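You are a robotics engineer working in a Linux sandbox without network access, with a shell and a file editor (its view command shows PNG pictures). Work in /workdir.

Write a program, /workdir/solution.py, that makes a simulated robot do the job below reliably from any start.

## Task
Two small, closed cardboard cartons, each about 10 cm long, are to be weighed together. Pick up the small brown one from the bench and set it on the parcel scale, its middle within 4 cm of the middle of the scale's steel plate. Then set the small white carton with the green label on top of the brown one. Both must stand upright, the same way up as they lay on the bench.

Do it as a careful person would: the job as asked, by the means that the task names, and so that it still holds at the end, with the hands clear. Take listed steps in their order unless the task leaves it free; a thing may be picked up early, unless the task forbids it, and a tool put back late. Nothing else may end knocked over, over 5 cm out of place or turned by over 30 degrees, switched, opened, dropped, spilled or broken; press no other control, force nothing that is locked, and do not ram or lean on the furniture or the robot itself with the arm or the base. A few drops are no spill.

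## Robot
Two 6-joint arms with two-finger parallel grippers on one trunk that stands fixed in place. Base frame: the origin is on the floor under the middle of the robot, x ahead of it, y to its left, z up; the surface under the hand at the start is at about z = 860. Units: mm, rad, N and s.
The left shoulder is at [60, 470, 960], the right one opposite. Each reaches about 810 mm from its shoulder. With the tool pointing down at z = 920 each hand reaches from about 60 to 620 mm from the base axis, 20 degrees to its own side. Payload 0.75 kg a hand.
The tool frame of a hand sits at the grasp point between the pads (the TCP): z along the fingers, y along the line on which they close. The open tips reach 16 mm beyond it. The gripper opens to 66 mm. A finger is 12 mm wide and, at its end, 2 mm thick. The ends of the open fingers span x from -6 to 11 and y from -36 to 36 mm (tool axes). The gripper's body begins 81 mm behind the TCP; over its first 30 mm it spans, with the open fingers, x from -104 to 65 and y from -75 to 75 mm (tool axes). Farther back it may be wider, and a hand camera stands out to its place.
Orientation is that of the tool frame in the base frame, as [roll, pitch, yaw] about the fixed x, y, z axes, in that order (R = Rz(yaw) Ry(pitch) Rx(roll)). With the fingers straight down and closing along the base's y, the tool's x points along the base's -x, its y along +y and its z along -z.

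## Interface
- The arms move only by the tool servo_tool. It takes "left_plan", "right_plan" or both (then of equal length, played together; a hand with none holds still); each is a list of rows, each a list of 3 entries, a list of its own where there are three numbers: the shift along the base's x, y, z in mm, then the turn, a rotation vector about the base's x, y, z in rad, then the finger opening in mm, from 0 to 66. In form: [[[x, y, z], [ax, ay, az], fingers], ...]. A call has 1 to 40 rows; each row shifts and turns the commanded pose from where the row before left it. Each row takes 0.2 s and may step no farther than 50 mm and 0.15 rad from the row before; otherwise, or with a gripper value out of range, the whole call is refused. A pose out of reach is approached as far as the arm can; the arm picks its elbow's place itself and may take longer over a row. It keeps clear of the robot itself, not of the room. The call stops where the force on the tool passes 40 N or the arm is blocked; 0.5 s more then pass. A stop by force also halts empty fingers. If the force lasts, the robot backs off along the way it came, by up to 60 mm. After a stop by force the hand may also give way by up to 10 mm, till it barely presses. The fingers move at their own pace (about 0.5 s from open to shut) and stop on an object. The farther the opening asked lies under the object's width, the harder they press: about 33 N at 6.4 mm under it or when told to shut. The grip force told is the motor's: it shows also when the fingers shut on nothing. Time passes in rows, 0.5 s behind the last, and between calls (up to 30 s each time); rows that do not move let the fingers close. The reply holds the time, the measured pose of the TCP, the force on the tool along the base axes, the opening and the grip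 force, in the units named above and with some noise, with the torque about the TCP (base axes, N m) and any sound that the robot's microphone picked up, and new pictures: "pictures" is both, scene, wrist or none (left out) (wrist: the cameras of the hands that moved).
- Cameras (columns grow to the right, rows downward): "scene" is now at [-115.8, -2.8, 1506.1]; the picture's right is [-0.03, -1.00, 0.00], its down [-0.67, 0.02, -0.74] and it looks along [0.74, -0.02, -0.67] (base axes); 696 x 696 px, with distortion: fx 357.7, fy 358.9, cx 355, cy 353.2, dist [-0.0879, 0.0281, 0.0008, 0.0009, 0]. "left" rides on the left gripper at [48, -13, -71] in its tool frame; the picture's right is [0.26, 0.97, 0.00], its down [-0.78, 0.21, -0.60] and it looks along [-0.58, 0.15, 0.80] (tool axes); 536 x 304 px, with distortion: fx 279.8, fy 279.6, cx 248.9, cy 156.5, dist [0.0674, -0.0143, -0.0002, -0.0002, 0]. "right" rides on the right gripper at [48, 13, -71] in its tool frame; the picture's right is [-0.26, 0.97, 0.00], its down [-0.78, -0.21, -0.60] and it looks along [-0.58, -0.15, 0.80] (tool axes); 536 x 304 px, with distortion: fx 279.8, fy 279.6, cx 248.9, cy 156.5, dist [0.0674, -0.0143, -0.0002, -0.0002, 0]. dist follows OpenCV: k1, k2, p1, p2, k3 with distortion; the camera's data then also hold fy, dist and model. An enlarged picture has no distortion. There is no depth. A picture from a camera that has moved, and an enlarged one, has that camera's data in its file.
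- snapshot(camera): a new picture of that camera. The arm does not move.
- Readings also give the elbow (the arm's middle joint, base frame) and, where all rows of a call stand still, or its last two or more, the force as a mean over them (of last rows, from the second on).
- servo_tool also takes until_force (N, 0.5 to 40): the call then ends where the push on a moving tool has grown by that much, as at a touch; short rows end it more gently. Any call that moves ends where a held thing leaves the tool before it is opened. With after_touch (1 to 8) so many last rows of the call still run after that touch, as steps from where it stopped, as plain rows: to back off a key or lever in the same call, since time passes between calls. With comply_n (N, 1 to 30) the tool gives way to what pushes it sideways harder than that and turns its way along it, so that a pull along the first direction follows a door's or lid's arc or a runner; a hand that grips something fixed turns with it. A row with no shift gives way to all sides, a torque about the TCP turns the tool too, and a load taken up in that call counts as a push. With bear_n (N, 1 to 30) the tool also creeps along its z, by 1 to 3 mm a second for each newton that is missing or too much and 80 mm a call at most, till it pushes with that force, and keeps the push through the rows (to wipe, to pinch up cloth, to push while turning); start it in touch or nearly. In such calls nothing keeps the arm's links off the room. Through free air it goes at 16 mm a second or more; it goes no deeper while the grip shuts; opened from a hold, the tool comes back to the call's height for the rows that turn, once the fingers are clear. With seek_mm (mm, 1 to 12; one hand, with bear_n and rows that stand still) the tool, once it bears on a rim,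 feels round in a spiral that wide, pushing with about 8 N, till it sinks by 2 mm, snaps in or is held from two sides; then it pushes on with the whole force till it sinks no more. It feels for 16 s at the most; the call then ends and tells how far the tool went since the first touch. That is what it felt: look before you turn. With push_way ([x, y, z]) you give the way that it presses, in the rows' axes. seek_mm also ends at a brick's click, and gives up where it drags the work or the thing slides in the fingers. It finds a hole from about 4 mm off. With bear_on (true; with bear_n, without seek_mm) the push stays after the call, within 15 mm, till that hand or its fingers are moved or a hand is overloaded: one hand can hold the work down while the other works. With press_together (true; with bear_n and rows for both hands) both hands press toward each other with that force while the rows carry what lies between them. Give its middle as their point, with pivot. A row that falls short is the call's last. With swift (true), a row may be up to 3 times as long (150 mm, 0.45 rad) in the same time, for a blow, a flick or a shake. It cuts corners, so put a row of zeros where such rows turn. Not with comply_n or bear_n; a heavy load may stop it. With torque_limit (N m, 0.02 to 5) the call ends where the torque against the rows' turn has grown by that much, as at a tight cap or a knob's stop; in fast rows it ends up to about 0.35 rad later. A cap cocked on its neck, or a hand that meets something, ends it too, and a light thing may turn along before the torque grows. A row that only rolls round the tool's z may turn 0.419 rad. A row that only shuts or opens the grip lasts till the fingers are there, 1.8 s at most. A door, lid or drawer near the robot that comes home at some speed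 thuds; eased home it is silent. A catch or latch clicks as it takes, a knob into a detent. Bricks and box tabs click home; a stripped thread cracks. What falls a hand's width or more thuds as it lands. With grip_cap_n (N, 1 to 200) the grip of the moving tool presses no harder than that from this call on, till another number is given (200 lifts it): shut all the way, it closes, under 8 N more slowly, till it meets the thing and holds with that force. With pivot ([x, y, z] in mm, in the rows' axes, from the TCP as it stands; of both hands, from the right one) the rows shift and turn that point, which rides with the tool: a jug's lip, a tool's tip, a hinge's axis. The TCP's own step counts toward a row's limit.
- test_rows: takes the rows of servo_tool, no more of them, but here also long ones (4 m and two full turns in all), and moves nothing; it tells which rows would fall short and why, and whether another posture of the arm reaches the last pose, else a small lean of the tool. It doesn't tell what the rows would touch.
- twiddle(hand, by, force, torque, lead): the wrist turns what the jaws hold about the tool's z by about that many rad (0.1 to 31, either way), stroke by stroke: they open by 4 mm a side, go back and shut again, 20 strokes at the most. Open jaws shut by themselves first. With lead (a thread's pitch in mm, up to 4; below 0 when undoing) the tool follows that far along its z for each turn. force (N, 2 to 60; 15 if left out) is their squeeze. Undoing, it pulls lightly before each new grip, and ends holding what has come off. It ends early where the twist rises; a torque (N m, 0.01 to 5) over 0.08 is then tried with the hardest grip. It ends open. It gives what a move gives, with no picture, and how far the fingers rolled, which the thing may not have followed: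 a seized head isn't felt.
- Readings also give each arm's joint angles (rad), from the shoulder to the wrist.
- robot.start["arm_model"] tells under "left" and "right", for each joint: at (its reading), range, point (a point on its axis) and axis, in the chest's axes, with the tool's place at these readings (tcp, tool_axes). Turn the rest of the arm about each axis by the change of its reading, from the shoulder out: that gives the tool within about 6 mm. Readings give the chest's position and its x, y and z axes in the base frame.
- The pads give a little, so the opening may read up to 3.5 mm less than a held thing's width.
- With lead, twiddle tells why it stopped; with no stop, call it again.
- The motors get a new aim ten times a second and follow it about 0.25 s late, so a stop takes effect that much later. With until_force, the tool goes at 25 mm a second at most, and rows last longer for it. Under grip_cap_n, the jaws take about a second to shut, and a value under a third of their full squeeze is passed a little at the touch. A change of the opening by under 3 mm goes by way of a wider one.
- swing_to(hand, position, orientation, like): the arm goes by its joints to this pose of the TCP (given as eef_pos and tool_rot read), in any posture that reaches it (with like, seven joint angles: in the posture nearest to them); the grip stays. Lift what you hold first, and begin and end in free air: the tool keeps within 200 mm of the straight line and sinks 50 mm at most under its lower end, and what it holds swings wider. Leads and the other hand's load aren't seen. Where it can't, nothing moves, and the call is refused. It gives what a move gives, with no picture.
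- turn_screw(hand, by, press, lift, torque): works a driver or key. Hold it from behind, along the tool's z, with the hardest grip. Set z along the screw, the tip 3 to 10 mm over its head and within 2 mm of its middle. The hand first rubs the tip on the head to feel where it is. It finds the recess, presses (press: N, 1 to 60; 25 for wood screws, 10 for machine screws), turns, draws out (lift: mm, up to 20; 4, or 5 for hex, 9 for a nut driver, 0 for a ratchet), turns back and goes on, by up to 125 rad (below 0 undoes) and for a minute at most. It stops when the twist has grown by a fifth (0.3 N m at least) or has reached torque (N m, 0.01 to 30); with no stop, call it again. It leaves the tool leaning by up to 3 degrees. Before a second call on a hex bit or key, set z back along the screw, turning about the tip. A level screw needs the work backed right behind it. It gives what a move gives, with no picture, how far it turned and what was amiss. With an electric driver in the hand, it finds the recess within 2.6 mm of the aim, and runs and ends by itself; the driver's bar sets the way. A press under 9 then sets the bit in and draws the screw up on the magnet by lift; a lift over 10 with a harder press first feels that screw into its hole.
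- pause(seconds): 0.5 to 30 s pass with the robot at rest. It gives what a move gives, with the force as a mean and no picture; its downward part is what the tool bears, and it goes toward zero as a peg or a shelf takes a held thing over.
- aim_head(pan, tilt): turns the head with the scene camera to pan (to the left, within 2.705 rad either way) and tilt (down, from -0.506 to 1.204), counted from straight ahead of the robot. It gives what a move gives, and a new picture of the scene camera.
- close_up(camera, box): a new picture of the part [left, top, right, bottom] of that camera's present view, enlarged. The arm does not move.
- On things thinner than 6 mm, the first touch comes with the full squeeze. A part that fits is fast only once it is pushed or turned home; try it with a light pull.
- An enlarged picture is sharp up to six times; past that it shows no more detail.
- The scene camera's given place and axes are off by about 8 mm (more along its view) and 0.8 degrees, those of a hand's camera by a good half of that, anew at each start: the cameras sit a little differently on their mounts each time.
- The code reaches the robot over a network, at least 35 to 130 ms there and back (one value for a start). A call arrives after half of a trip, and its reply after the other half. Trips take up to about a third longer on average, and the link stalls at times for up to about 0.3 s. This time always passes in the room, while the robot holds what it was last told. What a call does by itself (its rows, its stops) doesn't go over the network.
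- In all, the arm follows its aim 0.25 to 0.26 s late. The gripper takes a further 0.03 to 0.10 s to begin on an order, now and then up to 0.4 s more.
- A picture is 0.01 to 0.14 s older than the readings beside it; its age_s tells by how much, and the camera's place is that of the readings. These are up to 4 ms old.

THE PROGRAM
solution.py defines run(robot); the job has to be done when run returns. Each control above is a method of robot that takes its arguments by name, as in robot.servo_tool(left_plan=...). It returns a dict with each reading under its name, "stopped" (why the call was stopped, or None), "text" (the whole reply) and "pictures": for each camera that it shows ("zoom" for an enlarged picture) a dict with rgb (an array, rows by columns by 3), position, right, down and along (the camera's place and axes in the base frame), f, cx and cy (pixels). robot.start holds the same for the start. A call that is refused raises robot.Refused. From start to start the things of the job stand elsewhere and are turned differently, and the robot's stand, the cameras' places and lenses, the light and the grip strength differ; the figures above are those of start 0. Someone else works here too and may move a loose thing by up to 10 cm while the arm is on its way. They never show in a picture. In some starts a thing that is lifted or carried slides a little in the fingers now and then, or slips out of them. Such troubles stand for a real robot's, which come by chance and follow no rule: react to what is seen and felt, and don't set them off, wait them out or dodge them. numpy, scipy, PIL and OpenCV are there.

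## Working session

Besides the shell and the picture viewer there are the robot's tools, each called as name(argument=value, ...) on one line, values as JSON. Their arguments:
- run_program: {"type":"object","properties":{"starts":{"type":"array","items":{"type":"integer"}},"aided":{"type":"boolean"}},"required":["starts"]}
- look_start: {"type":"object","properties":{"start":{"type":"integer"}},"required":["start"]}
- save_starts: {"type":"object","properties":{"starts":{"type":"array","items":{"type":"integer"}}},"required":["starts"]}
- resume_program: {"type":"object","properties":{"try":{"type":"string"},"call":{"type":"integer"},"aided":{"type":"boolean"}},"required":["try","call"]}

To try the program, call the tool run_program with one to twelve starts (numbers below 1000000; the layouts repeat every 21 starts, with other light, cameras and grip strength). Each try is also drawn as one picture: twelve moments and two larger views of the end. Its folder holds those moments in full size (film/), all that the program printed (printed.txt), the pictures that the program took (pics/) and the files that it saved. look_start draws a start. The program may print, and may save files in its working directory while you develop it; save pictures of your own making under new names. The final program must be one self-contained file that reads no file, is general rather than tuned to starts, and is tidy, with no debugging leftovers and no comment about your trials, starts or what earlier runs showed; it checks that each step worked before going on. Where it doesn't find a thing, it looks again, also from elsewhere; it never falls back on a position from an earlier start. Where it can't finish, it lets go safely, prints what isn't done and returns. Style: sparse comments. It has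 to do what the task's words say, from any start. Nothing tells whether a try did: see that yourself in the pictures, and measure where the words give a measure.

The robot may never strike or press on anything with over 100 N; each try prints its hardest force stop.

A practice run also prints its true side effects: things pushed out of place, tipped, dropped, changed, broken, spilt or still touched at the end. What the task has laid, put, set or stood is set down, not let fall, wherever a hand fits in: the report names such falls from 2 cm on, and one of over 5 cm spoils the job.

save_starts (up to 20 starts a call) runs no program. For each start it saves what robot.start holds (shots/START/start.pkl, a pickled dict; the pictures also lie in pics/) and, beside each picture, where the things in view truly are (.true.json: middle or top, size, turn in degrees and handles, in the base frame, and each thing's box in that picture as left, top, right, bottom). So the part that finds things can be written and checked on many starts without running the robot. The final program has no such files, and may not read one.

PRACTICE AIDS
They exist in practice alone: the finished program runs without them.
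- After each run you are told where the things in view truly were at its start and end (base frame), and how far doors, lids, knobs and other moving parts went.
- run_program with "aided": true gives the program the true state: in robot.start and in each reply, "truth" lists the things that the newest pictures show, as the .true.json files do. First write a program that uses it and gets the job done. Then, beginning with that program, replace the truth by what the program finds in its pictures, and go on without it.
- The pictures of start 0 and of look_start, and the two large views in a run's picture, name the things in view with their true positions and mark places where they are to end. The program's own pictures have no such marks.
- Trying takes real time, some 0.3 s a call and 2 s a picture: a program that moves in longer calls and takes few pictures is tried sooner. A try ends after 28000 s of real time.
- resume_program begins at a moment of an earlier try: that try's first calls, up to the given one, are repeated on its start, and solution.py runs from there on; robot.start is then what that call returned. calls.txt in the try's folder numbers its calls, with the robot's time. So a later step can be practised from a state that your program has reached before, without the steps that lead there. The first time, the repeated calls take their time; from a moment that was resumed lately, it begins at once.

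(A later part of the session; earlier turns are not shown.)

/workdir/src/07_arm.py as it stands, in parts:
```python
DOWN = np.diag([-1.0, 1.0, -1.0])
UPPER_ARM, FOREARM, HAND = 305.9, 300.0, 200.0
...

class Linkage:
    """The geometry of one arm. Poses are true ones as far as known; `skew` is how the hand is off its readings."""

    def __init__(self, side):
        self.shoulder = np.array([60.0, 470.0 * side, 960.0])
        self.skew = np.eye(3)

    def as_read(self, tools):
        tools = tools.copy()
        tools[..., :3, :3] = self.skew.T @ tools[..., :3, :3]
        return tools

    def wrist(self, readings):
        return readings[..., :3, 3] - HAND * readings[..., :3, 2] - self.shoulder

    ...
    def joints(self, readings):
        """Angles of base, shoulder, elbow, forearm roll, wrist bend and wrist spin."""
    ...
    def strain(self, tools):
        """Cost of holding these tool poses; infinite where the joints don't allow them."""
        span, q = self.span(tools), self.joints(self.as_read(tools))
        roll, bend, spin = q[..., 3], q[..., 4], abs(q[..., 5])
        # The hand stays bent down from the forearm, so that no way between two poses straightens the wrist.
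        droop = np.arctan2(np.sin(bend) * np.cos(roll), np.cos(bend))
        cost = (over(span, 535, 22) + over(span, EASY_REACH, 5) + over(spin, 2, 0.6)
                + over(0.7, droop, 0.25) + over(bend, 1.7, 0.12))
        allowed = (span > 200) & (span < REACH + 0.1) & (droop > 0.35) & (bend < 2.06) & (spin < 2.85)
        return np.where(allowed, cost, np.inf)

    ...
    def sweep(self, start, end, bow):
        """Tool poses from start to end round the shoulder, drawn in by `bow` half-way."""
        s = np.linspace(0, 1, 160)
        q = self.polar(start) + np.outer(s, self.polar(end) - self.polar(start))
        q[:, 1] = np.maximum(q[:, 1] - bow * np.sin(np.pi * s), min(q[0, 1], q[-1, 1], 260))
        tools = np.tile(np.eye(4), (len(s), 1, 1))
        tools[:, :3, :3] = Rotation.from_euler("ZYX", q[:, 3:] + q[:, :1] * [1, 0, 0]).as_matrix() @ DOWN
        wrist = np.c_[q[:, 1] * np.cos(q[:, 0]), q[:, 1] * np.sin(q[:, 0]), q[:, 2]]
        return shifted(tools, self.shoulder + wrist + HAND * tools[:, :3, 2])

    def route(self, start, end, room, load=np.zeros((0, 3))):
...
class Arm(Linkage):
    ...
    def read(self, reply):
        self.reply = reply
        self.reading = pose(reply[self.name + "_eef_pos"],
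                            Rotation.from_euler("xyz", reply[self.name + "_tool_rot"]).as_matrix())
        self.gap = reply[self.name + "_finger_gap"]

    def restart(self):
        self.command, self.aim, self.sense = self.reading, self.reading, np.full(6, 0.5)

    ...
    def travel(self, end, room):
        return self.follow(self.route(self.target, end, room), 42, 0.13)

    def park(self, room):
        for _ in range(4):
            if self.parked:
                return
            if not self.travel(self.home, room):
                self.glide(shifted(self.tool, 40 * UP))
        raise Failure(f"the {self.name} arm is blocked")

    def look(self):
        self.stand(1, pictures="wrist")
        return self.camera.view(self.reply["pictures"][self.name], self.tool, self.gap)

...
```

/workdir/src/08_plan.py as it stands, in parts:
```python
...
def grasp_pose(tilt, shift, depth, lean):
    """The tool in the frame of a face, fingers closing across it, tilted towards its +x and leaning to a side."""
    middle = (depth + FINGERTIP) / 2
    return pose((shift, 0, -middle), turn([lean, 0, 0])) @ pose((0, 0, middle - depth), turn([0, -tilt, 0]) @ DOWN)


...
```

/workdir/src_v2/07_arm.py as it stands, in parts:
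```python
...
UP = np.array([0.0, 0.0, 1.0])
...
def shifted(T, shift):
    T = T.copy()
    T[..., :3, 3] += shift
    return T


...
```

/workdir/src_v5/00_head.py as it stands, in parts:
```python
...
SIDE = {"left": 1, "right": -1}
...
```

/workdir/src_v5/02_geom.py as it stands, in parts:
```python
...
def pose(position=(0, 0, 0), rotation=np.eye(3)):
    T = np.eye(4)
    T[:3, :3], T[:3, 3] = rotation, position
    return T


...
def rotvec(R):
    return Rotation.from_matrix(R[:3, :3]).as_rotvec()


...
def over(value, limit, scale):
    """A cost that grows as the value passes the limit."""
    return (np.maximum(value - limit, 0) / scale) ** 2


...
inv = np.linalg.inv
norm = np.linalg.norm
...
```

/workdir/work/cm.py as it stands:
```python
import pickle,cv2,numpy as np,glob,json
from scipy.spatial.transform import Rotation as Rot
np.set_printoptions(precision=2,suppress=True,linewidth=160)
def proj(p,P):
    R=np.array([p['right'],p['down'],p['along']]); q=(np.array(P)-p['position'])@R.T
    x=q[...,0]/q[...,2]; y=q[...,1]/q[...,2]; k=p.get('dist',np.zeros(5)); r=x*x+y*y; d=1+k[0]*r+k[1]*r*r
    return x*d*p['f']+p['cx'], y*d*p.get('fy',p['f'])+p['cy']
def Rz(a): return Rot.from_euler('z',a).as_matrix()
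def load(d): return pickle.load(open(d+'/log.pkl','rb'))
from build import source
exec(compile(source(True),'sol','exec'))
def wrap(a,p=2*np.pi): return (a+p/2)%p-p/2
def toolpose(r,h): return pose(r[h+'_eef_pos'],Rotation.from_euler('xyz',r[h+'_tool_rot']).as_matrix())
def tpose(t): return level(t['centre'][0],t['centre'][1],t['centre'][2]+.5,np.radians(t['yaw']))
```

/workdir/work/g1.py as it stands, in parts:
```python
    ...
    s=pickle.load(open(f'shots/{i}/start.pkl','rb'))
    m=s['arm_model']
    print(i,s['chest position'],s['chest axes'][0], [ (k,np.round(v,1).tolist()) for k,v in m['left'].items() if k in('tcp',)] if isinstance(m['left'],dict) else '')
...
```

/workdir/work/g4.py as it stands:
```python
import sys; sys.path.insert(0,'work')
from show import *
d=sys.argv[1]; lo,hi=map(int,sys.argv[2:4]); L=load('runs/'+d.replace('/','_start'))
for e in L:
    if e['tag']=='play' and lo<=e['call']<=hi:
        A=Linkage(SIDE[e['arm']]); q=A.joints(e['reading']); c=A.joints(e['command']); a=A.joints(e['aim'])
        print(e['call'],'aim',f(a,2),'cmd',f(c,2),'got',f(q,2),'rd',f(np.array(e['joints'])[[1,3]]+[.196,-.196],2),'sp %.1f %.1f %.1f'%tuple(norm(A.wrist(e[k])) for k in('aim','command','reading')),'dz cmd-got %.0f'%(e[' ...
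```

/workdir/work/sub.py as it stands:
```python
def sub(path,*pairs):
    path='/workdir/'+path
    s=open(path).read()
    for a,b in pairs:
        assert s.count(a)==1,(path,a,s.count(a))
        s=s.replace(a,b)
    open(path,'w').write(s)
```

```bash
cd /workdir && python work/show.py runs/022_start44 - 170 209 | cut -c1-220; python work/g4.py 022/44 185 209
```

```text
170 play l z[670.7 155.5 930.3] lag[-0.3 0.4 -1.9] s++-+--[-3 0 0][1.0 1.0 0.9 0.6] F[-19 15 1] g65.9 
171 play l z[674.1 157.8 921.6] lag[-0.6 -1.3 0.8] s++-+--[-1 2 2][1.0 1.0 0.9 0.6] F[-20 14 1] g65.9 
172 play l z[676.4 158.1 914.6] lag[0.2 -0.9 1.7] s++-+-+[-1 0 1][1.0 1.0 0.9 0.6] F[-20 14 2] g65.9 
173 play l z[679.7 159.2 909.1] lag[0.0 -1.3 1.1] s++---+[-2 0 1][1.0 1.0 0.9 0.6] F[-23 16 1] g65.9 
174 play l z[682.7 158.3 902.6] lag[0.1 0.2 1.5] s++--++[-1 -1 1][1.0 1.0 0.9 0.6] F[-24 19 2] g65.9 
175 play l z[687.2 158.6 900.6] lag[-1.3 0.6 -2.6] s++---+[-3 -1 1][1.0 1.0 0.9 0.6] F[-4 2 5] g65.9 
176 play l z[688.7 160.0 892.0] lag[0.3 -0.1 -0.1] s++--++[-4 -1 -0][1.0 1.0 0.9 0.6] F[-23 16 3] g65.9 
177 grip l z[690.0 160.4 892.6] lag[-1.0 -0.5 -0.7] s++--++[-5 -1 -0][1.0 1.0 0.9 0.6] F[-24 17 2] g58.1 
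178 grip l z[690.0 160.4 892.6] lag[-1.0 -0.5 -0.7] s++--++[-5 -1 -0][1.0 1.0 0.9 0.6] F[-22 16 2] g58.1 
178 inspect m0.00 d[0.0 -0.0 0.0] rot[0.0 -0.0 0.0] y-0.0 [([541.0, -91.0, 938.0], -149.0, 0), ([701.0, 173.0, 882.0], -169.0, 0)]
179 play l z[691.1 158.9 934.8] lag[-2.1 1.0 1.1] s+---++[-5 -1 -0][1.0 1.0 0.9 0.6] F[-3 2 -10] g58.1 
180 play l z[609.9 154.2 938.7] lag[-1.5 0.5 -3.7] s+-++-+[-2 0 -0][1.0 1.0 1.2 0.6] F[15 -13 -8] g58.1 
181 grip l z[609.6 154.4 938.7] lag[-1.2 0.3 -3.7] s+-++-+[8 -1 3][1.2 1.0 1.2 0.6] F[16 -12 -7] g58.1 
181 inspect m0.00 d[0.0 -0.0 0.0] rot[0.0 -0.0 0.0] y-0.0 [([541.0, -91.0, 938.0], -149.0, 0), ([623.0, 165.0, 930.0], 163.0, 0)]
182 play l z[553.4 154.6 932.9] lag[-63.4 -1.0 1.2] s+-++++[8 -1 3][1.2 1.0 1.2 0.6] F[13 -12 -9] g58.1 
183 grip l z[553.2 154.8 933.0] lag[0.2 -0.2 -0.1] s+-++++[8 -1 3][1.2 1.0 1.2 0.6] F[12 -11 -9] g58.1 
183 inspect m0.00 d[0.0 -0.0 0.0] rot[0.0 -0.0 0.0] y-0.0 [([541.0, -91.0, 938.0], -149.0, 0), ([566.0, 163.0, 923.0], 150.0, 0)]
184 play l z[550.1 154.4 930.3] lag[-91.8 -16.6 2.2] s+-++++[8 -1 3][1.2 1.0 1.2 0.6] F[10 -10 -8] g58.1 
185 grip l z[549.9 154.5 930.2] lag[0.2 -0.1 0.1] s+-++++[8 -1 3][1.2 1.0 1.2 0.6] F[11 -10 -8] g58.1 
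185 inspect m0.00 d[0.0 -0.0 0.0] rot[0.0 -0.0 0.0] y-0.0 [([541.0, -91.0, 938.0], -149.0, 0), ([563.0, 163.0, 920.0], 149.0, 1)]
186 play l z[454.4 137.4 928.7] lag[1.1 0.8 3.3] s+-++++[8 -1 3][1.2 1.0 1.2 0.6] F[14 -9 -7] g58.1 
187 grip l z[454.2 137.4 928.8] lag[1.3 0.8 3.2] s+-++++[5 2 2][1.2 1.0 1.2 0.8] F[13 -9 -8] g58.1 
187 inspect m0.00 d[0.0 -0.0 0.0] rot[0.0 -0.0 0.0] y-0.0 [([541.0, -91.0, 938.0], -149.0, 0), ([471.0, 140.0, 920.0], 121.0, 1)]
188 play l z[349.9 147.0 934.1] lag[-1.5 0.0 -2.2] s+-++++[5 2 2][1.2 1.0 1.2 0.8] F[11 -7 -7] g58.1 
189 grip l z[349.7 147.2 934.1] lag[-1.3 -0.2 -2.2] s+-++++[7 1 2][1.2 1.0 1.2 0.8] F[10 -8 -7] g58.1 
189 inspect m0.00 d[0.0 -0.0 0.0] rot[0.0 -0.0 0.0] y-0.0 [([541.0, -91.0, 938.0], -149.0, 0), ([365.0, 145.0, 920.0], 92.0, 1)]
190 play l z[322.5 152.8 931.3] lag[-0.9 -0.2 0.4] s++-+++[7 1 2][1.2 1.0 1.2 0.8] F[-14 6 -0] g58.1 
191 grip l z[322.7 152.7 930.9] lag[-1.1 -0.1 0.8] s++-+++[7 -0 3][1.2 1.0 1.2 0.8] F[-15 6 -1] g58.1 
191 inspect m0.00 d[0.0 -0.0 0.0] rot[0.0 -0.0 0.0] y-0.0 [([541.0, -91.0, 938.0], -149.0, 0), ([333.0, 146.0, 917.0], 60.0, 1)]
192 play l z[322.9 153.2 903.4] lag[-1.3 -0.6 0.3] s-++--+[7 -0 3][1.2 1.0 1.2 0.8] F[4 -1 4] g58.1 
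193 play l z[321.6 153.2 899.3] lag[0.0 -0.6 0.4] s-++--+[7 -0 4][1.2 0.9 1.2 0.9] F[4 -1 5] g58.1 
194 play l z[321.5 152.3 898.1] lag[0.1 0.3 -2.3] s-++--+[6 0 4][1.2 0.9 1.2 0.9] F[1 3 8] g58.1 
195 play l z[321.8 151.1 897.6] lag[-0.2 1.5 -5.7] s-++--+[6 1 4][1.2 0.9 1.2 0.9] F[7 -0 13] g58.1 
196 play l z[321.9 151.1 897.6] lag[-0.3 1.5 -9.6] s-+++-+[6 2 2][1.2 0.9 1.2 0.9] F[-7 4 15] g58.1 
197 play l z[321.8 150.8 898.2] lag[0.1 0.3 -0.6] soooooo[7 3 1][1.2 0.9 1.2 0.9] F[-2 1 -3] g58.1 
198 grip l z[322.7 151.0 898.1] lag[-0.8 0.1 -0.5] soooooo[7 1 2][1.2 0.9 1.2 0.9] F[-5 2 -4] g66.2 
199 play l z[324.3 153.0 903.8] lag[-1.3 0.1 -1.8] s+-oo+-[7 1 2][1.2 0.9 1.2 0.9] F[2 -3 -8] g66.2 
200 play l z[325.7 155.7 912.8] lag[-0.6 1.1 -2.8] s+--++-[6 0 2][1.1 0.9 1.2 0.9] F[-3 0 -9] g66.2 
201 play l z[327.8 160.1 919.0] lag[-0.7 0.4 -1.1] s+--++-[7 -1 2][1.0 0.9 1.2 0.9] F[-3 -0 -10] g66.2 
202 play l z[329.0 164.4 926.7] lag[0.2 -0.2 -0.8] s+--++-[8 -2 3][1.0 0.9 1.3 0.9] F[-3 0 -9] g66.2 
203 play l z[335.4 175.7 951.0] lag[0.1 -0.1 -0.4] s+--++-[8 -1 3][1.0 0.9 1.3 0.9] F[-2 -1 -9] g66.2 
204 play l z[283.6 501.8 1057.7] lag[-53.6 18.2 22.3] s+--++-[8 -1 3][1.0 0.9 1.3 0.9] F[1 -2 -10] g66.2 
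205 play l z[283.4 502.3 1097.0] lag[0.2 -0.5 0.7] s++-++-[8 -1 3][1.0 0.9 1.3 0.9] F[-9 -1 -10] g66.2 
206 play l z[264.9 512.8 1093.1] lag[-34.9 7.2 -13.1] s+-+++-[8 -1 2][1.0 1.0 1.3 0.9] F[11 2 7] g66.2 
207 play l z[264.6 514.2 1132.4] lag[0.3 -1.4 0.7] s++-++-[8 -1 2][1.0 1.0 1.3 0.9] F[-7 -3 -12] g66.2 
208 play l z[253.1 516.3 1117.7] lag[-23.1 3.7 -37.7] s--++--[7 -2 2][1.0 1.0 1.3 0.9] F[8 2 9] g66.2 
209 play l z[242.1 518.1 1102.6] lag[-12.1 1.9 -22.6] s--++--[24 -3 24][0.9 1.0 1.3 1.1] F[8 2 9] g66.2 
186 aim [-0.54 0.45 1.79 -1.54 0.42 1.90] cmd [-0.54 0.44 1.81 -1.58 0.41 1.96] got [-0.54 0.46 1.79 -1.53 0.42 1.89] rd [0.46 1.79] sp 378.8 374.9 379.2 dz cmd-got 6
188 aim [-0.51 0.35 1.94 -1.32 0.81 2.05] cmd [-0.51 0.33 1.96 -1.34 0.79 2.10] got [-0.51 0.35 1.93 -1.31 0.82 2.03] rd [0.35 1.93] sp 342.2 337.9 344.5 dz cmd-got 1
190 aim [-0.48 0.51 1.69 -1.00 1.26 2.15] cmd [-0.48 0.52 1.71 -1.01 1.23 2.20] got [-0.48 0.51 1.69 -1.00 1.27 2.15] rd [0.51 1.69] sp 401.4 398.5 401.7 dz cmd-got -9
192 aim [-0.48 0.56 1.72 -1.02 1.22 2.22] cmd [-0.48 0.58 1.74 -1.03 1.18 2.27] got [-0.48 0.56 1.71 -1.01 1.22 2.22] rd [0.56 1.71] sp 395.9 389.8 397.2 dz cmd-got -13
193 aim [-0.48 0.57 1.72 -1.02 1.21 2.23] cmd [-0.48 0.58 1.75 -1.04 1.17 2.28] got [-0.48 0.57 1.72 -1.02 1.22 2.23] rd [0.57 1.72] sp 395.3 388.6 395.4 dz cmd-got -13
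194 aim [-0.48 0.58 1.72 -1.03 1.21 2.24] cmd [-0.49 0.59 1.75 -1.04 1.16 2.30] got [-0.48 0.58 1.72 -1.03 1.21 2.23] rd [0.58 1.72] sp 394.8 388.3 395.4 dz cmd-got -15
195 aim [-0.48 0.59 1.72 -1.03 1.20 2.25] cmd [-0.49 0.60 1.75 -1.05 1.15 2.31] got [-0.48 0.58 1.73 -1.04 1.21 2.25] rd [0.58 1.73] sp 394.2 387.5 393.9 dz cmd-got -18
196 aim [-0.48 0.60 1.73 -1.03 1.20 2.26] cmd [-0.48 0.61 1.75 -1.04 1.15 2.32] got [-0.48 0.58 1.73 -1.04 1.21 2.25] rd [0.58 1.73] sp 393.7 388.6 394.0 dz cmd-got -21
197 aim [-0.48 0.58 1.73 -1.04 1.21 2.25] cmd [-0.48 0.56 1.74 -1.04 1.15 2.32] got [-0.48 0.58 1.72 -1.04 1.21 2.26] rd [0.57 1.73] sp 394.0 390.3 394.3 dz cmd-got -3
199 aim [-0.48 0.57 1.72 -1.03 1.22 2.24] cmd [-0.48 0.54 1.74 -1.04 1.17 2.31] got [-0.48 0.56 1.72 -1.03 1.21 2.27] rd [0.56 1.72] sp 394.7 390.2 394.8 dz cmd-got 3
200 aim [-0.46 0.55 1.72 -1.02 1.24 2.22] cmd [-0.46 0.52 1.73 -1.03 1.20 2.27] got [-0.47 0.55 1.71 -1.02 1.24 2.22] rd [0.55 1.71] sp 396.1 392.9 397.7 dz cmd-got 2
201 aim [-0.45 0.54 1.71 -1.01 1.26 2.21] cmd [-0.45 0.51 1.73 -1.02 1.21 2.26] got [-0.45 0.53 1.71 -1.01 1.25 2.21] rd [0.53 1.71] sp 397.7 393.4 397.7 dz cmd-got 3
202 aim [-0.44 0.52 1.70 -1.00 1.28 2.19] cmd [-0.44 0.49 1.72 -1.00 1.24 2.24] got [-0.44 0.52 1.70 -1.00 1.28 2.19] rd [0.52 1.70] sp 399.6 395.0 399.8 dz cmd-got 2
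203 aim [-0.41 0.48 1.67 -0.97 1.34 2.14] cmd [-0.41 0.45 1.69 -0.97 1.30 2.19] got [-0.41 0.48 1.67 -0.97 1.34 2.15] rd [0.48 1.67] sp 406.5 401.5 406.5 dz cmd-got 2
204 aim [0.28 -0.43 1.86 0.01 1.68 0.32] cmd [0.25 -0.46 1.87 0.04 1.69 0.31] got [0.21 -0.35 1.89 -0.08 1.45 0.58] rd [-0.35 1.90] sp 362.5 359.2 354.0 dz cmd-got 24
205 aim [0.21 -0.34 1.75 -0.08 1.58 0.57] cmd [0.20 -0.35 1.77 -0.05 1.58 0.57] got [0.22 -0.34 1.76 -0.08 1.57 0.57] rd [-0.34 1.76] sp 387.9 383.7 387.1 dz cmd-got -2
206 aim [0.28 -0.43 1.86 0.01 1.68 0.32] cmd [0.25 -0.46 1.88 0.04 1.69 0.31] got [0.28 -0.37 1.79 -0.08 1.61 0.52] rd [-0.37 1.79] sp 362.5 356.4 379.8 dz cmd-got -15
207 aim [0.28 -0.34 1.63 -0.08 1.74 0.51] cmd [0.27 -0.36 1.65 -0.05 1.74 0.51] got [0.29 -0.34 1.63 -0.08 1.73 0.51] rd [-0.34 1.64] sp 415.1 411.9 414.7 dz cmd-got -1
208 aim [0.28 -0.43 1.86 0.01 1.68 0.32] cmd [0.24 -0.46 1.88 0.04 1.68 0.31] got [0.32 -0.37 1.70 -0.08 1.72 0.49] rd [-0.37 1.70] sp 362.5 356.6 399.4 dz cmd-got -39
209 aim [0.28 -0.43 1.86 0.01 1.68 0.32] cmd [0.21 -0.49 1.98 0.09 1.67 0.19] got [0.34 -0.40 1.77 -0.08 1.70 0.46] rd [-0.40 1.77] sp 362.5 332.9 383.2 dz cmd-got -47
```

View /workdir/runs/022_start44/film.png

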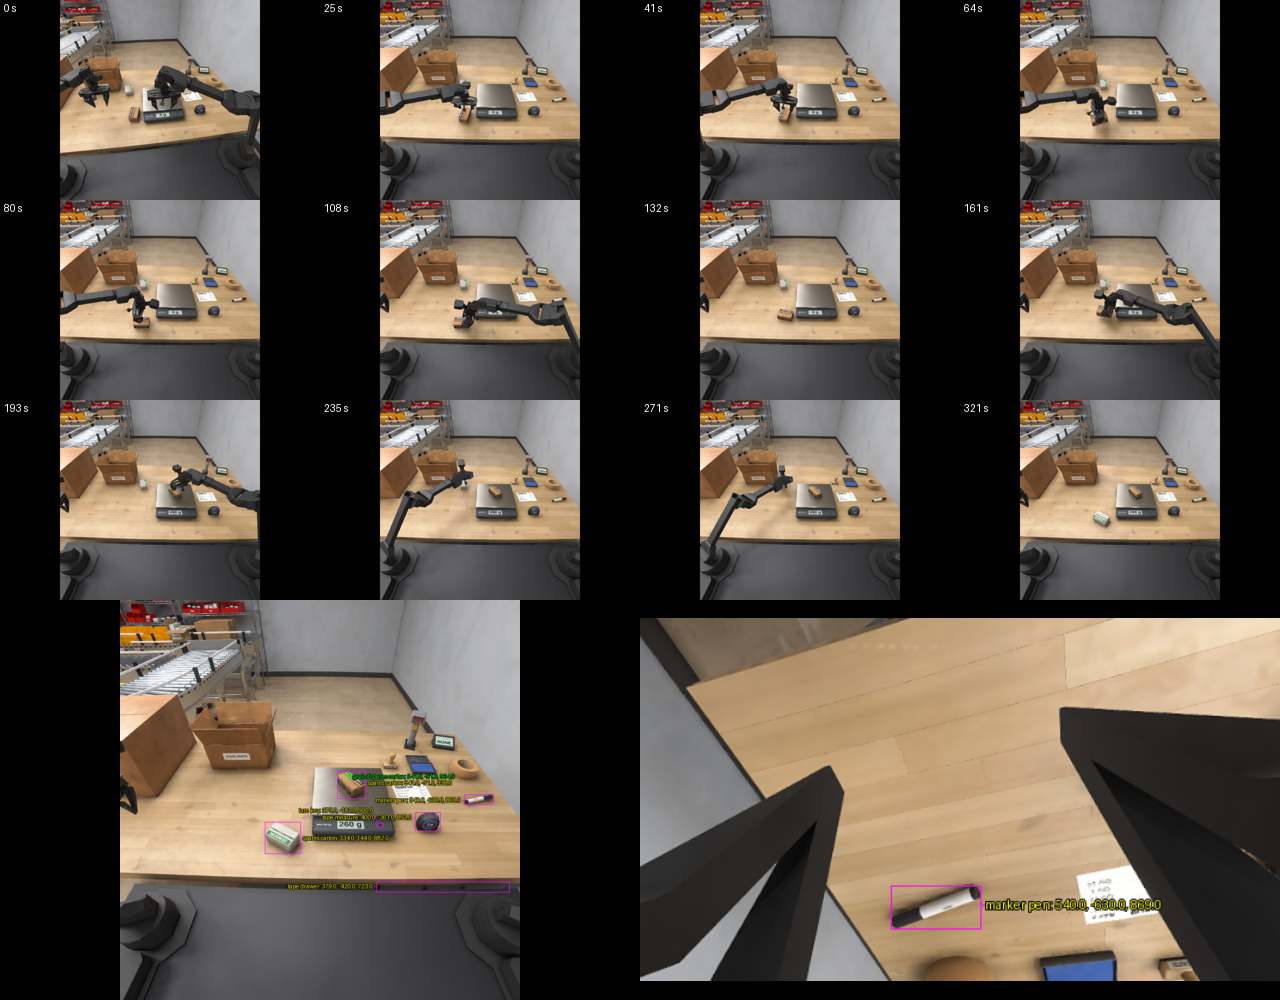

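```bash
cd /workdir && python - <<'E'
import sys; sys.path.insert(0,'work')
from show import *
d=pickle.load(open('shots/2/start.pkl','rb'))
for j in d['arm_model']['left']['joints'] if 'joints' in d['arm_model']['left'] else d['arm_model']['left']: print(j)
A=Linkage(1)
for e in load('runs/022_start44'):
    if e['tag']=='play' and (176<=e['call']<=192 or e['call']>=203):
        print(e['call'],e['joints'],A.joints(e['reading']),'aim',A.joints(e['aim']))
        if e['call'] in(182,184,204,206): print('   ',e['text'][:420].replace('\n',' | '))
E
```

```text
at
range
point
axis
slides
tcp
tool_axes
176 [0.63, 0.99, 0.0, 0.831, -1.0, 0.794, 1.323] [-0.63  1.18  0.64  1.    0.79 -1.33] aim [-0.63  1.18  0.64  1.    0.79 -1.32]
179 [0.628, 0.955, 0.0, 0.752, -0.908, 0.857, 1.192] [-0.63  1.15  0.56  0.91  0.86 -1.2 ] aim [-0.63  1.13  0.58  0.92  0.85 -1.21]
180 [0.586, 0.539, 0.0, 1.508, -1.025, 0.244, 1.133] [-0.59  0.73  1.31  1.03  0.24 -1.14] aim [-0.59  0.74  1.32  1.08  0.25 -1.18]
182 [0.574, 0.4, 0.0, 1.763, -0.995, 0.017, 0.969] [-0.57  0.6   1.57  1.06  0.02 -1.04] aim [-0.55  0.47  1.77 -1.78  0.22  1.98]
    clock: 280.8 | left_eef_pos: [553.4, 154.6, 932.9] | left_tool_rot: [3.089, 0.969, 2.524] | left_contact_force: [12.7, -12.1, -9.2] | left_wrist_torque: [0.19, 0.09, 0.29] | left_finger_gap: 58.1 | left_finger_force: 33.1 | left_joint angles: [0.574, 0.4, 0.0, 1.763, -0.995, 0.017, 0.969] | left_elbow: [204.5, 378.6, 1212.0] | left hand out of reach, approached as far as the arm can: row 5 (row 5: the arm can't take that pose from thi
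184 [0.572, 0.398, 0.0, 1.775, -0.983, 0.003, 0.949] [-0.57  0.59  1.58  1.43  0.   -1.39] aim [-0.54  0.46  1.78 -1.55  0.41  1.9 ]
    clock: 283.9 | left_eef_pos: [550.1, 154.4, 930.3] | left_tool_rot: [3.091, 0.967, 2.512] | left_contact_force: [10.4, -9.8, -8.1] | left_wrist_torque: [0.21, 0.1, 0.28] | left_finger_gap: 58.1 | left_finger_force: 32.9 | left_joint angles: [0.572, 0.398, 0.0, 1.775, -0.983, 0.003, 0.949] | left_elbow: [204.5, 378.6, 1212.0] | left hand out of reach, approached as far as the arm can: row 2 (row 2: the arm can't take that pose from thi
186 [0.543, 0.264, 0.0, 1.984, -1.611, -0.421, 1.253] [-0.54  0.46  1.79 -1.53  0.42  1.89] aim [-0.54  0.45  1.79 -1.54  0.42  1.9 ]
188 [0.508, 0.154, 0.0, 2.128, -1.838, -0.822, 1.11] [-0.51  0.35  1.93 -1.31  0.82  2.03] aim [-0.51  0.35  1.94 -1.32  0.81  2.05]
190 [0.478, 0.316, 0.0, 1.887, -2.14, -1.267, 0.991] [-0.48  0.51  1.69 -1.    1.27  2.15] aim [-0.48  0.51  1.69 -1.    1.26  2.15]
192 [0.482, 0.368, 0.0, 1.908, -2.129, -1.218, 0.918] [-0.48  0.56  1.71 -1.01  1.22  2.22] aim [-0.48  0.56  1.72 -1.02  1.22  2.22]
203 [0.41, 0.279, 0.0, 1.868, -2.176, -1.339, 0.995] [-0.41  0.48  1.67 -0.97  1.34  2.15] aim [-0.41  0.48  1.67 -0.97  1.34  2.14]
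204 [-0.215, -0.543, 0.0, 2.091, -3.058, -1.447, 2.562] [ 0.21 -0.35  1.89 -0.08  1.45  0.58] aim [ 0.28 -0.43  1.86  0.01  1.68  0.32]
    clock: 315.2 | left_eef_pos: [283.6, 501.8, 1057.7] | left_tool_rot: [3.131, 0.169, 2.782] | left_contact_force: [1.4, -1.6, -9.7] | left_wrist_torque: [0.0, -0.32, -0.03] | left_finger_gap: 66.2 | left_finger_force: 0.2 | left_joint angles: [-0.215, -0.543, 0.0, 2.091, -3.058, -1.447, 2.562] | left_elbow: [-43.6, 447.2, 1246.0] | left hand out of reach, approached as far as the arm can: row 23 (row 23: joint 4 at its end (1 is at the
205 [-0.215, -0.532, 0.0, 1.951, -3.061, -1.573, 2.571] [ 0.22 -0.34  1.76 -0.08  1.57  0.57] aim [ 0.21 -0.34  1.75 -0.08  1.58  0.57]
206 [-0.283, -0.565, 0.0, 1.983, -3.06, -1.609, 2.621] [ 0.28 -0.37  1.79 -0.08  1.61  0.52] aim [ 0.28 -0.43  1.86  0.01  1.68  0.32]
    clock: 317.9 | left_eef_pos: [264.9, 512.8, 1093.1] | left_tool_rot: [-3.128, 0.14, 2.899] | left_contact_force: [11.1, 2.1, 7.2] | left_wrist_torque: [0.16, -0.26, 0.0] | left_finger_gap: 66.2 | left_finger_force: 0.1 | left_joint angles: [-0.283, -0.565, 0.0, 1.983, -3.06, -1.609, 2.621] | left_elbow: [-43.9, 438.7, 1246.7] | left hand out of reach, approached as far as the arm can: row 3 (row 3: joint 4 at its end (1 is at the shou
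207 [-0.29, -0.536, 0.0, 1.831, -3.06, -1.735, 2.632] [ 0.29 -0.34  1.63 -0.08  1.73  0.51] aim [ 0.28 -0.34  1.63 -0.08  1.74  0.51]
208 [-0.316, -0.567, 0.0, 1.899, -3.061, -1.721, 2.655] [ 0.32 -0.37  1.7  -0.08  1.72  0.49] aim [ 0.28 -0.43  1.86  0.01  1.68  0.32]
209 [-0.346, -0.599, 0.0, 1.969, -3.06, -1.703, 2.684] [ 0.34 -0.4   1.77 -0.08  1.7   0.46] aim [ 0.28 -0.43  1.86  0.01  1.68  0.32]
```

```bash
cd /workdir && python - <<'E'
import sys; sys.path.insert(0,'work')
from sub import sub
sub('src/07_arm.py',
('''class Linkage:
''','''def droop_of(q):
    """How far the hand is bent down from the forearm. At zero the wrist might flip over."""
    return np.arctan2(np.sin(q[..., 4]) * np.cos(q[..., 3]), np.cos(q[..., 4]))


class Linkage:
'''),
('''        roll, bend, spin = q[..., 3], q[..., 4], abs(q[..., 5])
        # The hand stays bent down from the forearm, so that no way between two poses straightens the wrist.
        droop = np.arctan2(np.sin(bend) * np.cos(roll), np.cos(bend))
''','''        droop, bend, spin = droop_of(q), q[..., 4], abs(q[..., 5])
'''),
('''        return shifted(tools, self.shoulder + wrist + HAND * tools[:, :3, 2])
''','''        return self.keep_bent(shifted(tools, self.shoulder + wrist + HAND * tools[:, :3, 2]))

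    def keep_bent(self, tools):
        """Tips the fingers down where the wrist would straighten on its way."""
        q = self.joints(self.as_read(tools))
        droop = droop_of(q)
        lack = (min(0.45, droop[0], droop[-1]) - droop).clip(0)
        tips = Rotation.from_rotvec(np.c_[-lack * np.sin(q[:, 0]), lack * np.cos(q[:, 0]), 0 * lack])
        tools[:, :3, :3] = tips.as_matrix() @ tools[:, :3, :3]
        return tools
'''),
('''        for _ in range(4):
            if self.parked:
                return
            if not self.travel(self.home, room):
''','''        for _ in range(5):
            if self.reply[self.name + "_joint angles"][5] < 0 and norm((self.reading - self.home)[:3, 3]) < 150:
                self.unflip()
            if self.parked:
                return
            if not self.travel(self.home, room):
'''),
('''    def look(self):
''','''    def unflip(self):
        """Swings home by the joints, into the posture with the wrist bent the usual way."""
        self.read(self.robot.swing_to(hand=self.name, position=self.home[:3, 3].tolist(), orientation=[np.pi, 0, np.pi],
                                      like=[0, -0.6, 0, 2.1, 0, 1.7, 0]))
        self.restart()

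    def look(self):
'''),
)
E
cat > work/k1.py <<'E'
import sys; sys.path.insert(0,'work')
from show import *
import glob
# routes of all carries in logs: min droop with/without keep_bent
n=0
for d in sorted(glob.glob('runs/01[6-9]_start*')+glob.glob('runs/02[0-2]_start*')):
    for e in load(d):
        if e['tag']=='move':
            m=e['move']; A=Linkage(SIDE[e['arm']]); g=m['face']@grasp_pose(*m['grasp'])
            a,b=shifted(e['lid']@g,44*UP),shifted(m['place']@g,44*UP)
            home=pose((230,520*SIDE[e['arm']],1080),DOWN)
            for nm,(s,t) in (('carry',(a,b)),('go',(home,shifted(a,40*UP))),('back',(b,home))):
              for bow in (0,160):
                kb=Linkage.keep_bent; Linkage.keep_bent=lambda s,t:t
                t0=A.sweep(s,t,bow); Linkage.keep_bent=kb
                t1=A.sweep(s,t,bow)
                d0,d1=[droop_of(A.joints(x)) for x in (t0,t1)]
                n+=1
                if d0.min()<.2: print(d,e['call'],nm,bow,'tilt %.0f'%np.degrees(m['grasp'][0]),'%.2f -> %.2f'%(d0.min(),d1.min()),'ends %.2f %.2f'%(d0[0],d0[-1]),'tip %.2f'%max(norm(rotvec(x@inv(y))) for x,y in zip(t0,t1)))
print(n)
E
python work/k1.py; python - <<'E'
import pickle
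d=pickle.load(open('/workdir/shots/2/start.pkl','rb'))
print(d['arm_model']['left']['range'],d['arm_model']['right']['range'])
E
grep -n "" runs/022_start44/calls.txt | sed -n '150,210p' | cut -c1-100 | head -70
```

```text
runs/016_start16 90 carry 160 tilt 55 0.11 -> 0.45 ends 0.98 0.59 tip 0.34
runs/017_start2 110 carry 160 tilt 50 0.03 -> 0.45 ends 0.81 1.04 tip 0.42
runs/018_start2 182 carry 160 tilt 55 -0.05 -> 0.45 ends 0.71 1.33 tip 0.50
runs/018_start24 58 carry 160 tilt 50 0.11 -> 0.45 ends 0.53 1.40 tip 0.34
runs/021_start16 89 carry 160 tilt 55 0.11 -> 0.45 ends 0.95 0.59 tip 0.34
runs/022_start44 133 carry 0 tilt 55 0.20 -> 0.45 ends 0.72 0.98 tip 0.25
runs/022_start44 133 carry 160 tilt 55 -0.10 -> 0.45 ends 0.72 0.98 tip 0.55
runs/022_start44 161 carry 0 tilt 55 0.19 -> 0.45 ends 0.71 0.98 tip 0.26
runs/022_start44 161 carry 160 tilt 55 -0.10 -> 0.45 ends 0.71 0.98 tip 0.55
1194
[[-3.05433, 3.05433], [-1.81514, 1.22173], [0.0, 0.0], [0.03491, 3.10669], [-3.05433, 3.05433], [-1.8326, 2.19911], [-3.05433, 3.05433]] [[-3.05433, 3.05433], [-1.81514, 1.22173], [0.0, 0.0], [0.03491, 3.10669], [-3.05433, 3.05433], [-1.8326, 2.19911], [-3.05433, 3.05433]]
150:150 229.2 s servo_tool
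151:151 231.0 s servo_tool
152:152 231.8 s servo_tool
153:153 232.5 s servo_tool
154:154 233.4 s servo_tool
155:155 234.2 s servo_tool
156:156 235.3 s servo_tool
157:157 240.8 s servo_tool
158:158 241.9 s aim_head
159:159 241.9 s close_up
160:160 242.1 s close_up
161:161 242.9 s close_up
162:162 252.1 s servo_tool
163:163 252.9 s servo_tool
164:164 255.7 s servo_tool
165:165 256.4 s servo_tool
166:166 257.6 s servo_tool
167:167 258.4 s servo_tool
168:168 259.3 s servo_tool
169:169 260.0 s servo_tool
170:170 260.9 s servo_tool
171:171 261.7 s servo_tool
172:172 262.5 s servo_tool
173:173 263.3 s servo_tool
174:174 264.1 s servo_tool
175:175 264.8 s servo_tool
176:176 265.7 s servo_tool
177:177 267.2 s servo_tool
178:178 268.0 s servo_tool
179:179 270.5 s servo_tool
180:180 277.0 s servo_tool
181:181 277.7 s servo_tool
182:182 280.8 s servo_tool
183:183 281.6 s servo_tool
184:184 283.9 s servo_tool
185:185 284.6 s servo_tool
186:186 288.3 s servo_tool
187:187 289.1 s servo_tool
188:188 292.7 s servo_tool
189:189 293.4 s servo_tool
190:190 297.5 s servo_tool
191:191 298.3 s servo_tool
192:192 300.5 s servo_tool
193:193 301.2 s servo_tool
194:194 302.0 s servo_tool
195:195 302.8 s servo_tool
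196:196 303.6 s servo_tool
197:197 304.4 s servo_tool
198:198 305.8 s servo_tool
199:199 306.5 s servo_tool
200:200 307.3 s servo_tool
201:201 308.1 s servo_tool
202:202 308.8 s servo_tool
203:203 310.0 s servo_tool
204:204 315.2 s servo_tool
205:205 316.6 s servo_tool
206:206 317.9 s servo_tool
207:207 319.2 s servo_tool
208:208 320.2 s servo_tool
209:209 321.1 s servo_tool
```

```bash
cd /workdir && python work/build.py dev && cat src/04_handcam.py src/06_head.py
```

```text
class HandCamera:
    """A hand's camera. Its place on the gripper is measured from the outline of the open fingers."""

    # Outer, end and inner edge of a finger in tool axes, y counted from its pad.
    EDGES = np.array([[[14.59, 13.44, -12], [9.26, 2.5, 14]],
                      [[8.5, -0.44, 15.96], [-0.7, 0.22, 14.15]],
                      [[-1.29, 0.15, 13], [-14.88, 3.86, -25]]])

    def __init__(self, side):
        along, right = np.array([-0.577, 0.153 * side, 0.8023]), np.array([0.256 * side, 0.9667, 0])
        self.nominal = pose((48, -13 * side, -71), turn(rotvec(np.array([right, np.cross(along, right), along]).T)))
        self.error = np.zeros(6)
        self.backdrop = None
        self.quality = 0.0

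    def mount(self, error=None):
        e = self.error if error is None else error
        return pose(self.nominal[:3, 3] + e[:3], turn(e[3:]) @ self.nominal[:3, :3])

    def edges(self, gap):
        edges = self.EDGES + [0, gap / 2, 0]
        return np.concatenate([edges, (edges * [1, -1, 1])[::-1, ::-1]])

    def calibrate(self, picture, gap):
        view = View(picture)
        grey = cv2.GaussianBlur(view.rgb.mean(2), (0, 0), 0.7)
        # The fingers are dark in every picture; what lies behind them is bright in at least one.
        self.backdrop = grey if self.backdrop is None else np.maximum(self.backdrop, grey)
        edges = self.edges(gap)
        runs = np.repeat(edges[:, 1] - edges[:, 0], 10, 0)
        points = np.repeat(edges[:, 0], 10, 0) + runs * np.tile(np.linspace(0.15, 0.85, 10), 6)[:, None]

        def outline(error):
            view.T = self.mount(error)
            uv = view.pixels(points)
            run = view.pixels(points + 0.01 * runs) - uv
            return uv, run[:, ::-1] * [-1, 1] / norm(run, axis=1, keepdims=True)

        def contrast(image, uv, out):
            a, b = [cv2.remap(image, (uv + d).astype(np.float32), None, cv2.INTER_LINEAR,
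                              borderMode=cv2.BORDER_REPLICATE) for d in (out, -out)]
            return a - b

        log = np.log(self.backdrop + 10)
        shifts = grid(np.arange(-48, 49, 3), np.arange(-48, 49, 3)).reshape(-1, 1, 3)[..., :2]
        trials = []
        for depth in range(-18, 19, 6):
            error = np.r_[self.nominal[:3, 2] * depth, 0, 0, 0]
            uv, out = outline(error)
            score = contrast(log, uv + shifts, 3 * out).clip(-0.3, 0.5).mean(1)
            trials.append((score.max(), error, uv + shifts[score.argmax()]))
        _, error, target = max(trials, key=lambda trial: trial[0])
        prior = 1 / np.array([4, 4, 5, 0.006, 0.006, 0.006]) ** 2
        for span in (0, 0, 8, 5, 4, 3, 2, 2):
            uv, out = outline(error)
            if span:
                s = np.arange(-span, span + 0.1, 0.25)
                rise = contrast(self.backdrop, uv[:, None] + s[:, None] * out[:, None], 0.75 * out[:, None])
                peak = rise.max(1, keepdims=True)
                share = (rise - peak / 2).clip(0) * (abs(s - s[rise.argmax(1), None]) < 2) + 1e-9
                miss = share @ s / share.sum(1)
                weight = (peak[:, 0] > 12) / (1 + (4 * miss / span) ** 2)
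            else:
                miss, weight = ((target - uv) * out).sum(1), np.full(len(uv), 0.1)
            J = np.stack([((outline(error + d)[0] - uv) * out).sum(1) / 1e-4 for d in np.eye(6) * 1e-4], 1)
            error = error + np.linalg.solve(J.T @ (J * weight[:, None]) / 0.4 + np.diag(prior),
                                            J.T @ (weight * miss) / 0.4 - prior * error)
        if weight.mean() > self.quality:
            self.error, self.quality = error, weight.mean()

    def view(self, picture, tool, gap):
        if gap > OPEN - 1 and self.quality < 0.9:
            self.calibrate(picture, gap)
        view = View(picture, self.mount())
        for finger in self.edges(gap).reshape(2, 6, 3):
            uv = view.pixels(finger)
            ends = [uv[a] + (uv[a] - uv[b]) * 3 for a, b in ((5, 4), (0, 1))]
            cv2.fillPoly(view.hidden, [np.vstack([uv, ends]).round().astype(np.int32)], 1)
        view.hidden = cv2.dilate(view.hidden, np.ones((7, 7)))
        view.T = tool @ view.T
        return view


class Sighting:
    """Something as the head camera saw it, and the height at which it must be."""

    def __init__(self, head, T, z, range_sd):
        self.head, self.raw, self.z, self.range_sd = head, inv(head.fix) @ T, z, range_sd
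        self.felt, self.doubted = None, False

    def place(self, fix):
        eye, T = apply(fix, self.head.eye), fix @ self.raw
        ray = T[:3, 3] - eye
        stretch = (self.z - eye[2]) / ray[2]
        return shifted(settled(T), (stretch - 1) * ray), (stretch - 1) * norm(ray)

    @property
    def T(self):
        return self.place(self.head.fix)[0]

    def feel(self, T):
        self.felt = T[:2, 3]
        self.head.calibrate()

    def confirm(self, T):
        """Whether a hand saw the thing at the same place. If so, its view corrects the head's."""
        # Someone may have moved it; a large difference counts as the head's error only when it comes up again.
        if norm((T - self.T)[:2, 3]) > 28 and not self.doubted:
            self.doubted = True
            return False
        if not askew(T):
            self.feel(T)
        return True


class Head:
    """The scene camera at one pan. Its error is worked out from known heights and from where the hands found things."""

    def __init__(self, robot, pan):
        self.robot, self.pan = robot, pan
        self.fix, self.sightings, self.latest = np.eye(4), [], {}

    def aim(self):
        self.picture = self.robot.aim_head(pan=self.pan, tilt=0.8)["pictures"]["scene"]
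        self.eye = np.array(self.picture["position"], float)

    def view(self, picture=None):
        view = View(picture or self.picture)
        view.T = self.fix @ view.T
        return view

    def zoom(self, point, radius):
        whole = self.view()
        size = np.array(whole.rgb.shape[1::-1])
        half = int(np.clip(radius * whole.f[0] / norm(point - self.eye), size[0] / 12, size.min() / 2))
        u, v = np.clip(whole.pixels(point), half, size - half).astype(int).tolist()
        reply = self.robot.close_up(camera="scene", box=[u - half, v - half, u + half, v + half])
        return self.view(reply["pictures"]["zoom"])

    def note(self, thing, T, z, range_sd):
        """A new sighting, or the last one if the thing hasn't moved since."""
        new = Sighting(self, T, z, range_sd)
        if thing not in self.latest or abs(self.latest[thing].T - new.T)[:3].dot([50, 50, 0, 1]).max() > 6:
            self.latest[thing] = new
            self.sightings.append(new)
            self.calibrate()
        return self.latest[thing]

    def calibrate(self):
        def fix_of(error):
            return pose(self.eye + error[:3], turn(error[3:])) @ pose(-self.eye)

        def residuals(error):
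            out = list(error / [9, 8, 9, 0.014, 0.014, 0.014])
            for sighting in self.sightings:
                T, miss = sighting.place(fix_of(error))
                out.append(miss / sighting.range_sd)
                if sighting.felt is not None:
                    out.extend((T[:2, 3] - sighting.felt) / 6)
            return out

        self.fix = fix_of(least_squares(residuals, np.zeros(6), x_scale=[1, 1, 1, 1e-3, 1e-3, 1e-3],
                                        loss="soft_l1", f_scale=2).x)


def largest(mask):
    labels = cv2.connectedComponents(mask.astype(np.uint8))[1]
    return labels == np.bincount(labels[labels > 0], minlength=2).argmax()


def scale_blocks(plate):
    height = PLATE_Z - BENCH_Z
    return [Block(plate, (*PLATE, height)), Block(plate @ pose((0, (PLATE[1] + PANEL[1]) / 2, PANEL[2] - height)), PANEL)]


class Room:
    """What stands on the bench: known blocks, and columns wherever the picture shows something other than wood."""

    CELL = 10.0
    XS, YS, ZS = np.arange(100, 1000, CELL), np.arange(-700, 800, CELL), np.arange(0, 270, CELL)
    TALL = 14

    def __init__(self, view, blocks, ignored, margin=0):
        self.blocks, self.margin = blocks, margin
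        floor = grid(self.XS, self.YS, BENCH_Z)
        log = np.log(cv2.medianBlur(view.rgb, 3) + 10)
        middle = view.sample(grid(np.arange(250, 700, 10), np.arange(-400, 500, 10), BENCH_Z))[0]
        log -= np.median(np.log(middle + 10), axis=(0, 1))
        warmth = log[..., 0] - log[..., 2]
        wood = (log.mean(2) > -0.38) & (warmth > -0.33) & (warmth < 0.25)
        known = np.max([view.silhouette(corners) for corners in [block.corners for block in blocks] + ignored], 0)
        other = ~wood & (cv2.dilate(known, np.ones((13, 13))) == 0)
        other = cv2.morphologyEx(other.astype(np.uint8), cv2.MORPH_OPEN, np.ones((5, 5)))
        other |= ~largest(other == 0) & (cv2.morphologyEx(other, cv2.MORPH_CLOSE, np.ones((25, 25))) > 0)

        def lookup(mask, z):
            return cv2.remap(mask.astype(np.uint8), view.pixels(floor + [0, 0, z]).astype(np.float32), None,
                             cv2.INTER_NEAREST)

        bare = largest(cv2.morphologyEx(lookup(other == 0, 0), cv2.MORPH_OPEN, np.ones((5, 5))))
        bench = cv2.morphologyEx((np.cumsum(bare, 1) > 2).astype(np.uint8), cv2.MORPH_CLOSE, np.ones((21, 1)))
        solid = np.cumprod([lookup(other, z) * bench for z in self.ZS], 0).astype(np.uint8)
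        self.free = self.CELL * distance_transform_edt(np.pad(bench * (1 - solid[0]), 1))[1:-1, 1:-1]
        tall = cv2.dilate(solid[self.TALL], np.ones((7, 7)))
        self.low = BENCH_Z + cv2.dilate((self.CELL * solid.sum(0) * (1 - tall)).astype(np.float32), np.ones((5, 5)))
        # Flaps of open boxes lean out over the bench.
        solid[self.TALL:] = tall
        solid[-1, 0, 0] = 1
        self.gap = self.CELL * distance_transform_edt(1 - solid)

    def including(self, block):
        room = copy(self)
        room.blocks = self.blocks + [block]
        return room

    def at(self, field, points):
        index = (points[..., ::-1] - [BENCH_Z, self.YS[0], self.XS[0]]) / self.CELL
        index = np.clip(index[..., -field.ndim:].round().astype(int), 0, np.array(field.shape) - 1)
        return field[tuple(np.moveaxis(index, -1, 0))]

    def crowding(self, points):
        """Cost of how near a set of hand points (last but one axis) comes to things."""
        near = np.min([block.distance(points).min(-1) for block in self.blocks], 0) - self.margin
        above = points[..., 2].min(-1) - BENCH_Z
        return (over(14, np.minimum(near, above + 5), 7) + over(4, np.minimum(near, above), 1.2)
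                + over(30, self.at(self.gap, points).min(-1), 12))

    def height(self, points, margin=22):
        """The height to be cleared at and around these points."""
        height = self.at(self.low, points)
        for block in self.blocks:
            height = np.where(block.distance(points, 2) < margin, np.maximum(height, block.top), height)
        return height
```

resume_program(try="runs/022_start44", call=203, aided=true)

```text
start 44: the program ran to its end; ended at 310 s after 0 calls; force stops 0; side effects: none; picture: runs/023_start44/film.png
truly, at the start (base frame, mm): spares carton middle [421.0, 112.0, 882.0], turned -9.0 degrees; parcel scale top [543.0, -92.0, 916.0], turned -90.0 degrees; spares carton middle [700.0, 173.0, 882.0], turned -168.0 degrees; tare key middle [375.0, -182.0, 900.0], slid to -0.0 (shut 0.0, open 2.0); parcel scale middle [511.0, -92.0, 888.0], turned -90.0 degrees; tape measure middle [400.0, -361.0, 893.0], turned -90.0 degrees; front carton flap middle [714.0, 400.0, 1038.0], turned to 112.0 degrees (shut 0.0, open 112.0); label drawer middle [379.0, 60.0, 723.0], slid to 0.0 (shut 0.0, open 360.0)
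truly, at the end (base frame, mm): spares carton middle [540.0, -92.0, 938.0], turned -150.0 degrees; spares carton middle [484.0, 131.0, 882.0], turned 123.0 degrees; label drawer middle [379.0, 60.0, 723.0], slid to 0.0 (shut 0.0, open 360.0); tape measure middle [400.0, -361.0, 893.0], turned -90.0 degrees; parcel scale middle [511.0, -92.0, 888.0], turned -90.0 degrees; tare key middle [375.0, -182.0, 900.0], slid to -0.0 (shut 0.0, open 2.0); marker pen middle [540.0, -630.0, 869.0], turned -75.0 degrees; tape drawer middle [379.0, -420.0, 723.0], slid to 0.0 (shut 0.0, open 360.0); front carton flap middle [714.0, 400.0, 1038.0], turned to 112.0 degrees (shut 0.0, open 112.0)
truly, parts that move: tare key slides from 0 (shut) to 2 (open) mm: -0 at the start, -0 to -0 on the way, -0 at the end; front carton flap turns from 0 (shut) to 112 (open) degrees: 112 at the start, 112 to 112 on the way, 112 at the end; label drawer slides from 0 (shut) to 360 (open) mm: 0 at the start, 0 to 0 on the way, 0 at the end; tape drawer slides from 0 (shut) to 360 (open) mm: 0 at the start, 0 to 0 on the way, 0 at the end; right carton flap turns from 0 (shut) to 112 (open) degrees: 112 at the start, 112 to 112 on the way, 112 at the end; back carton flap turns from 0 (shut) to 112 (open) degrees: 112 at the start, 112 to 112 on the way, 112 at the end; left carton flap turns from 0 (shut) to 112 (open) degrees: 112 at the start, 112 to 112 on the way, 112 at the end
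Traceback (most recent call last):
  File "solution.py", line 1702, in run
    _run(Spy(robot))
    ~~~~^^^^^^^^^^^^
  File "solution.py", line 1647, in run
    job = Job(robot)
  File "solution.py", line 1430, in __init__
    self.arms = [Arm(robot, name) for name in SIDE]
                 ~~~^^^^^^^^^^^^^
  File "solution.py", line 998, in __init__
    self.camera.view(robot.start["pictures"][name], self.tool, self.gap)
                     ~~~~~~~~~~~~~~~~~~~~~~~^^^^^^
KeyError: 'left'
Traceback (most recent call last):
  File "solution.py", line 1702, in run
    _run(Spy(robot))
    ~~~~^^^^^^^^^^^^
  File "solution.py", line 1647, in run
    job = Job(robot)
  File "solution.py", line 1430, in __init__
    self.arms = [Arm(robot, name) for name in SIDE]
                 ~~~^^^^^^^^^^^^^
  File "solution.py", line 998, in __init__
    self.camera.view(robot.start["pictures"][name], self.tool, self.gap)
                     ~~~~~~~~~~~~~~~~~~~~~~~^^^^^^
KeyError: 'left'

cpu 0 calls 0
```

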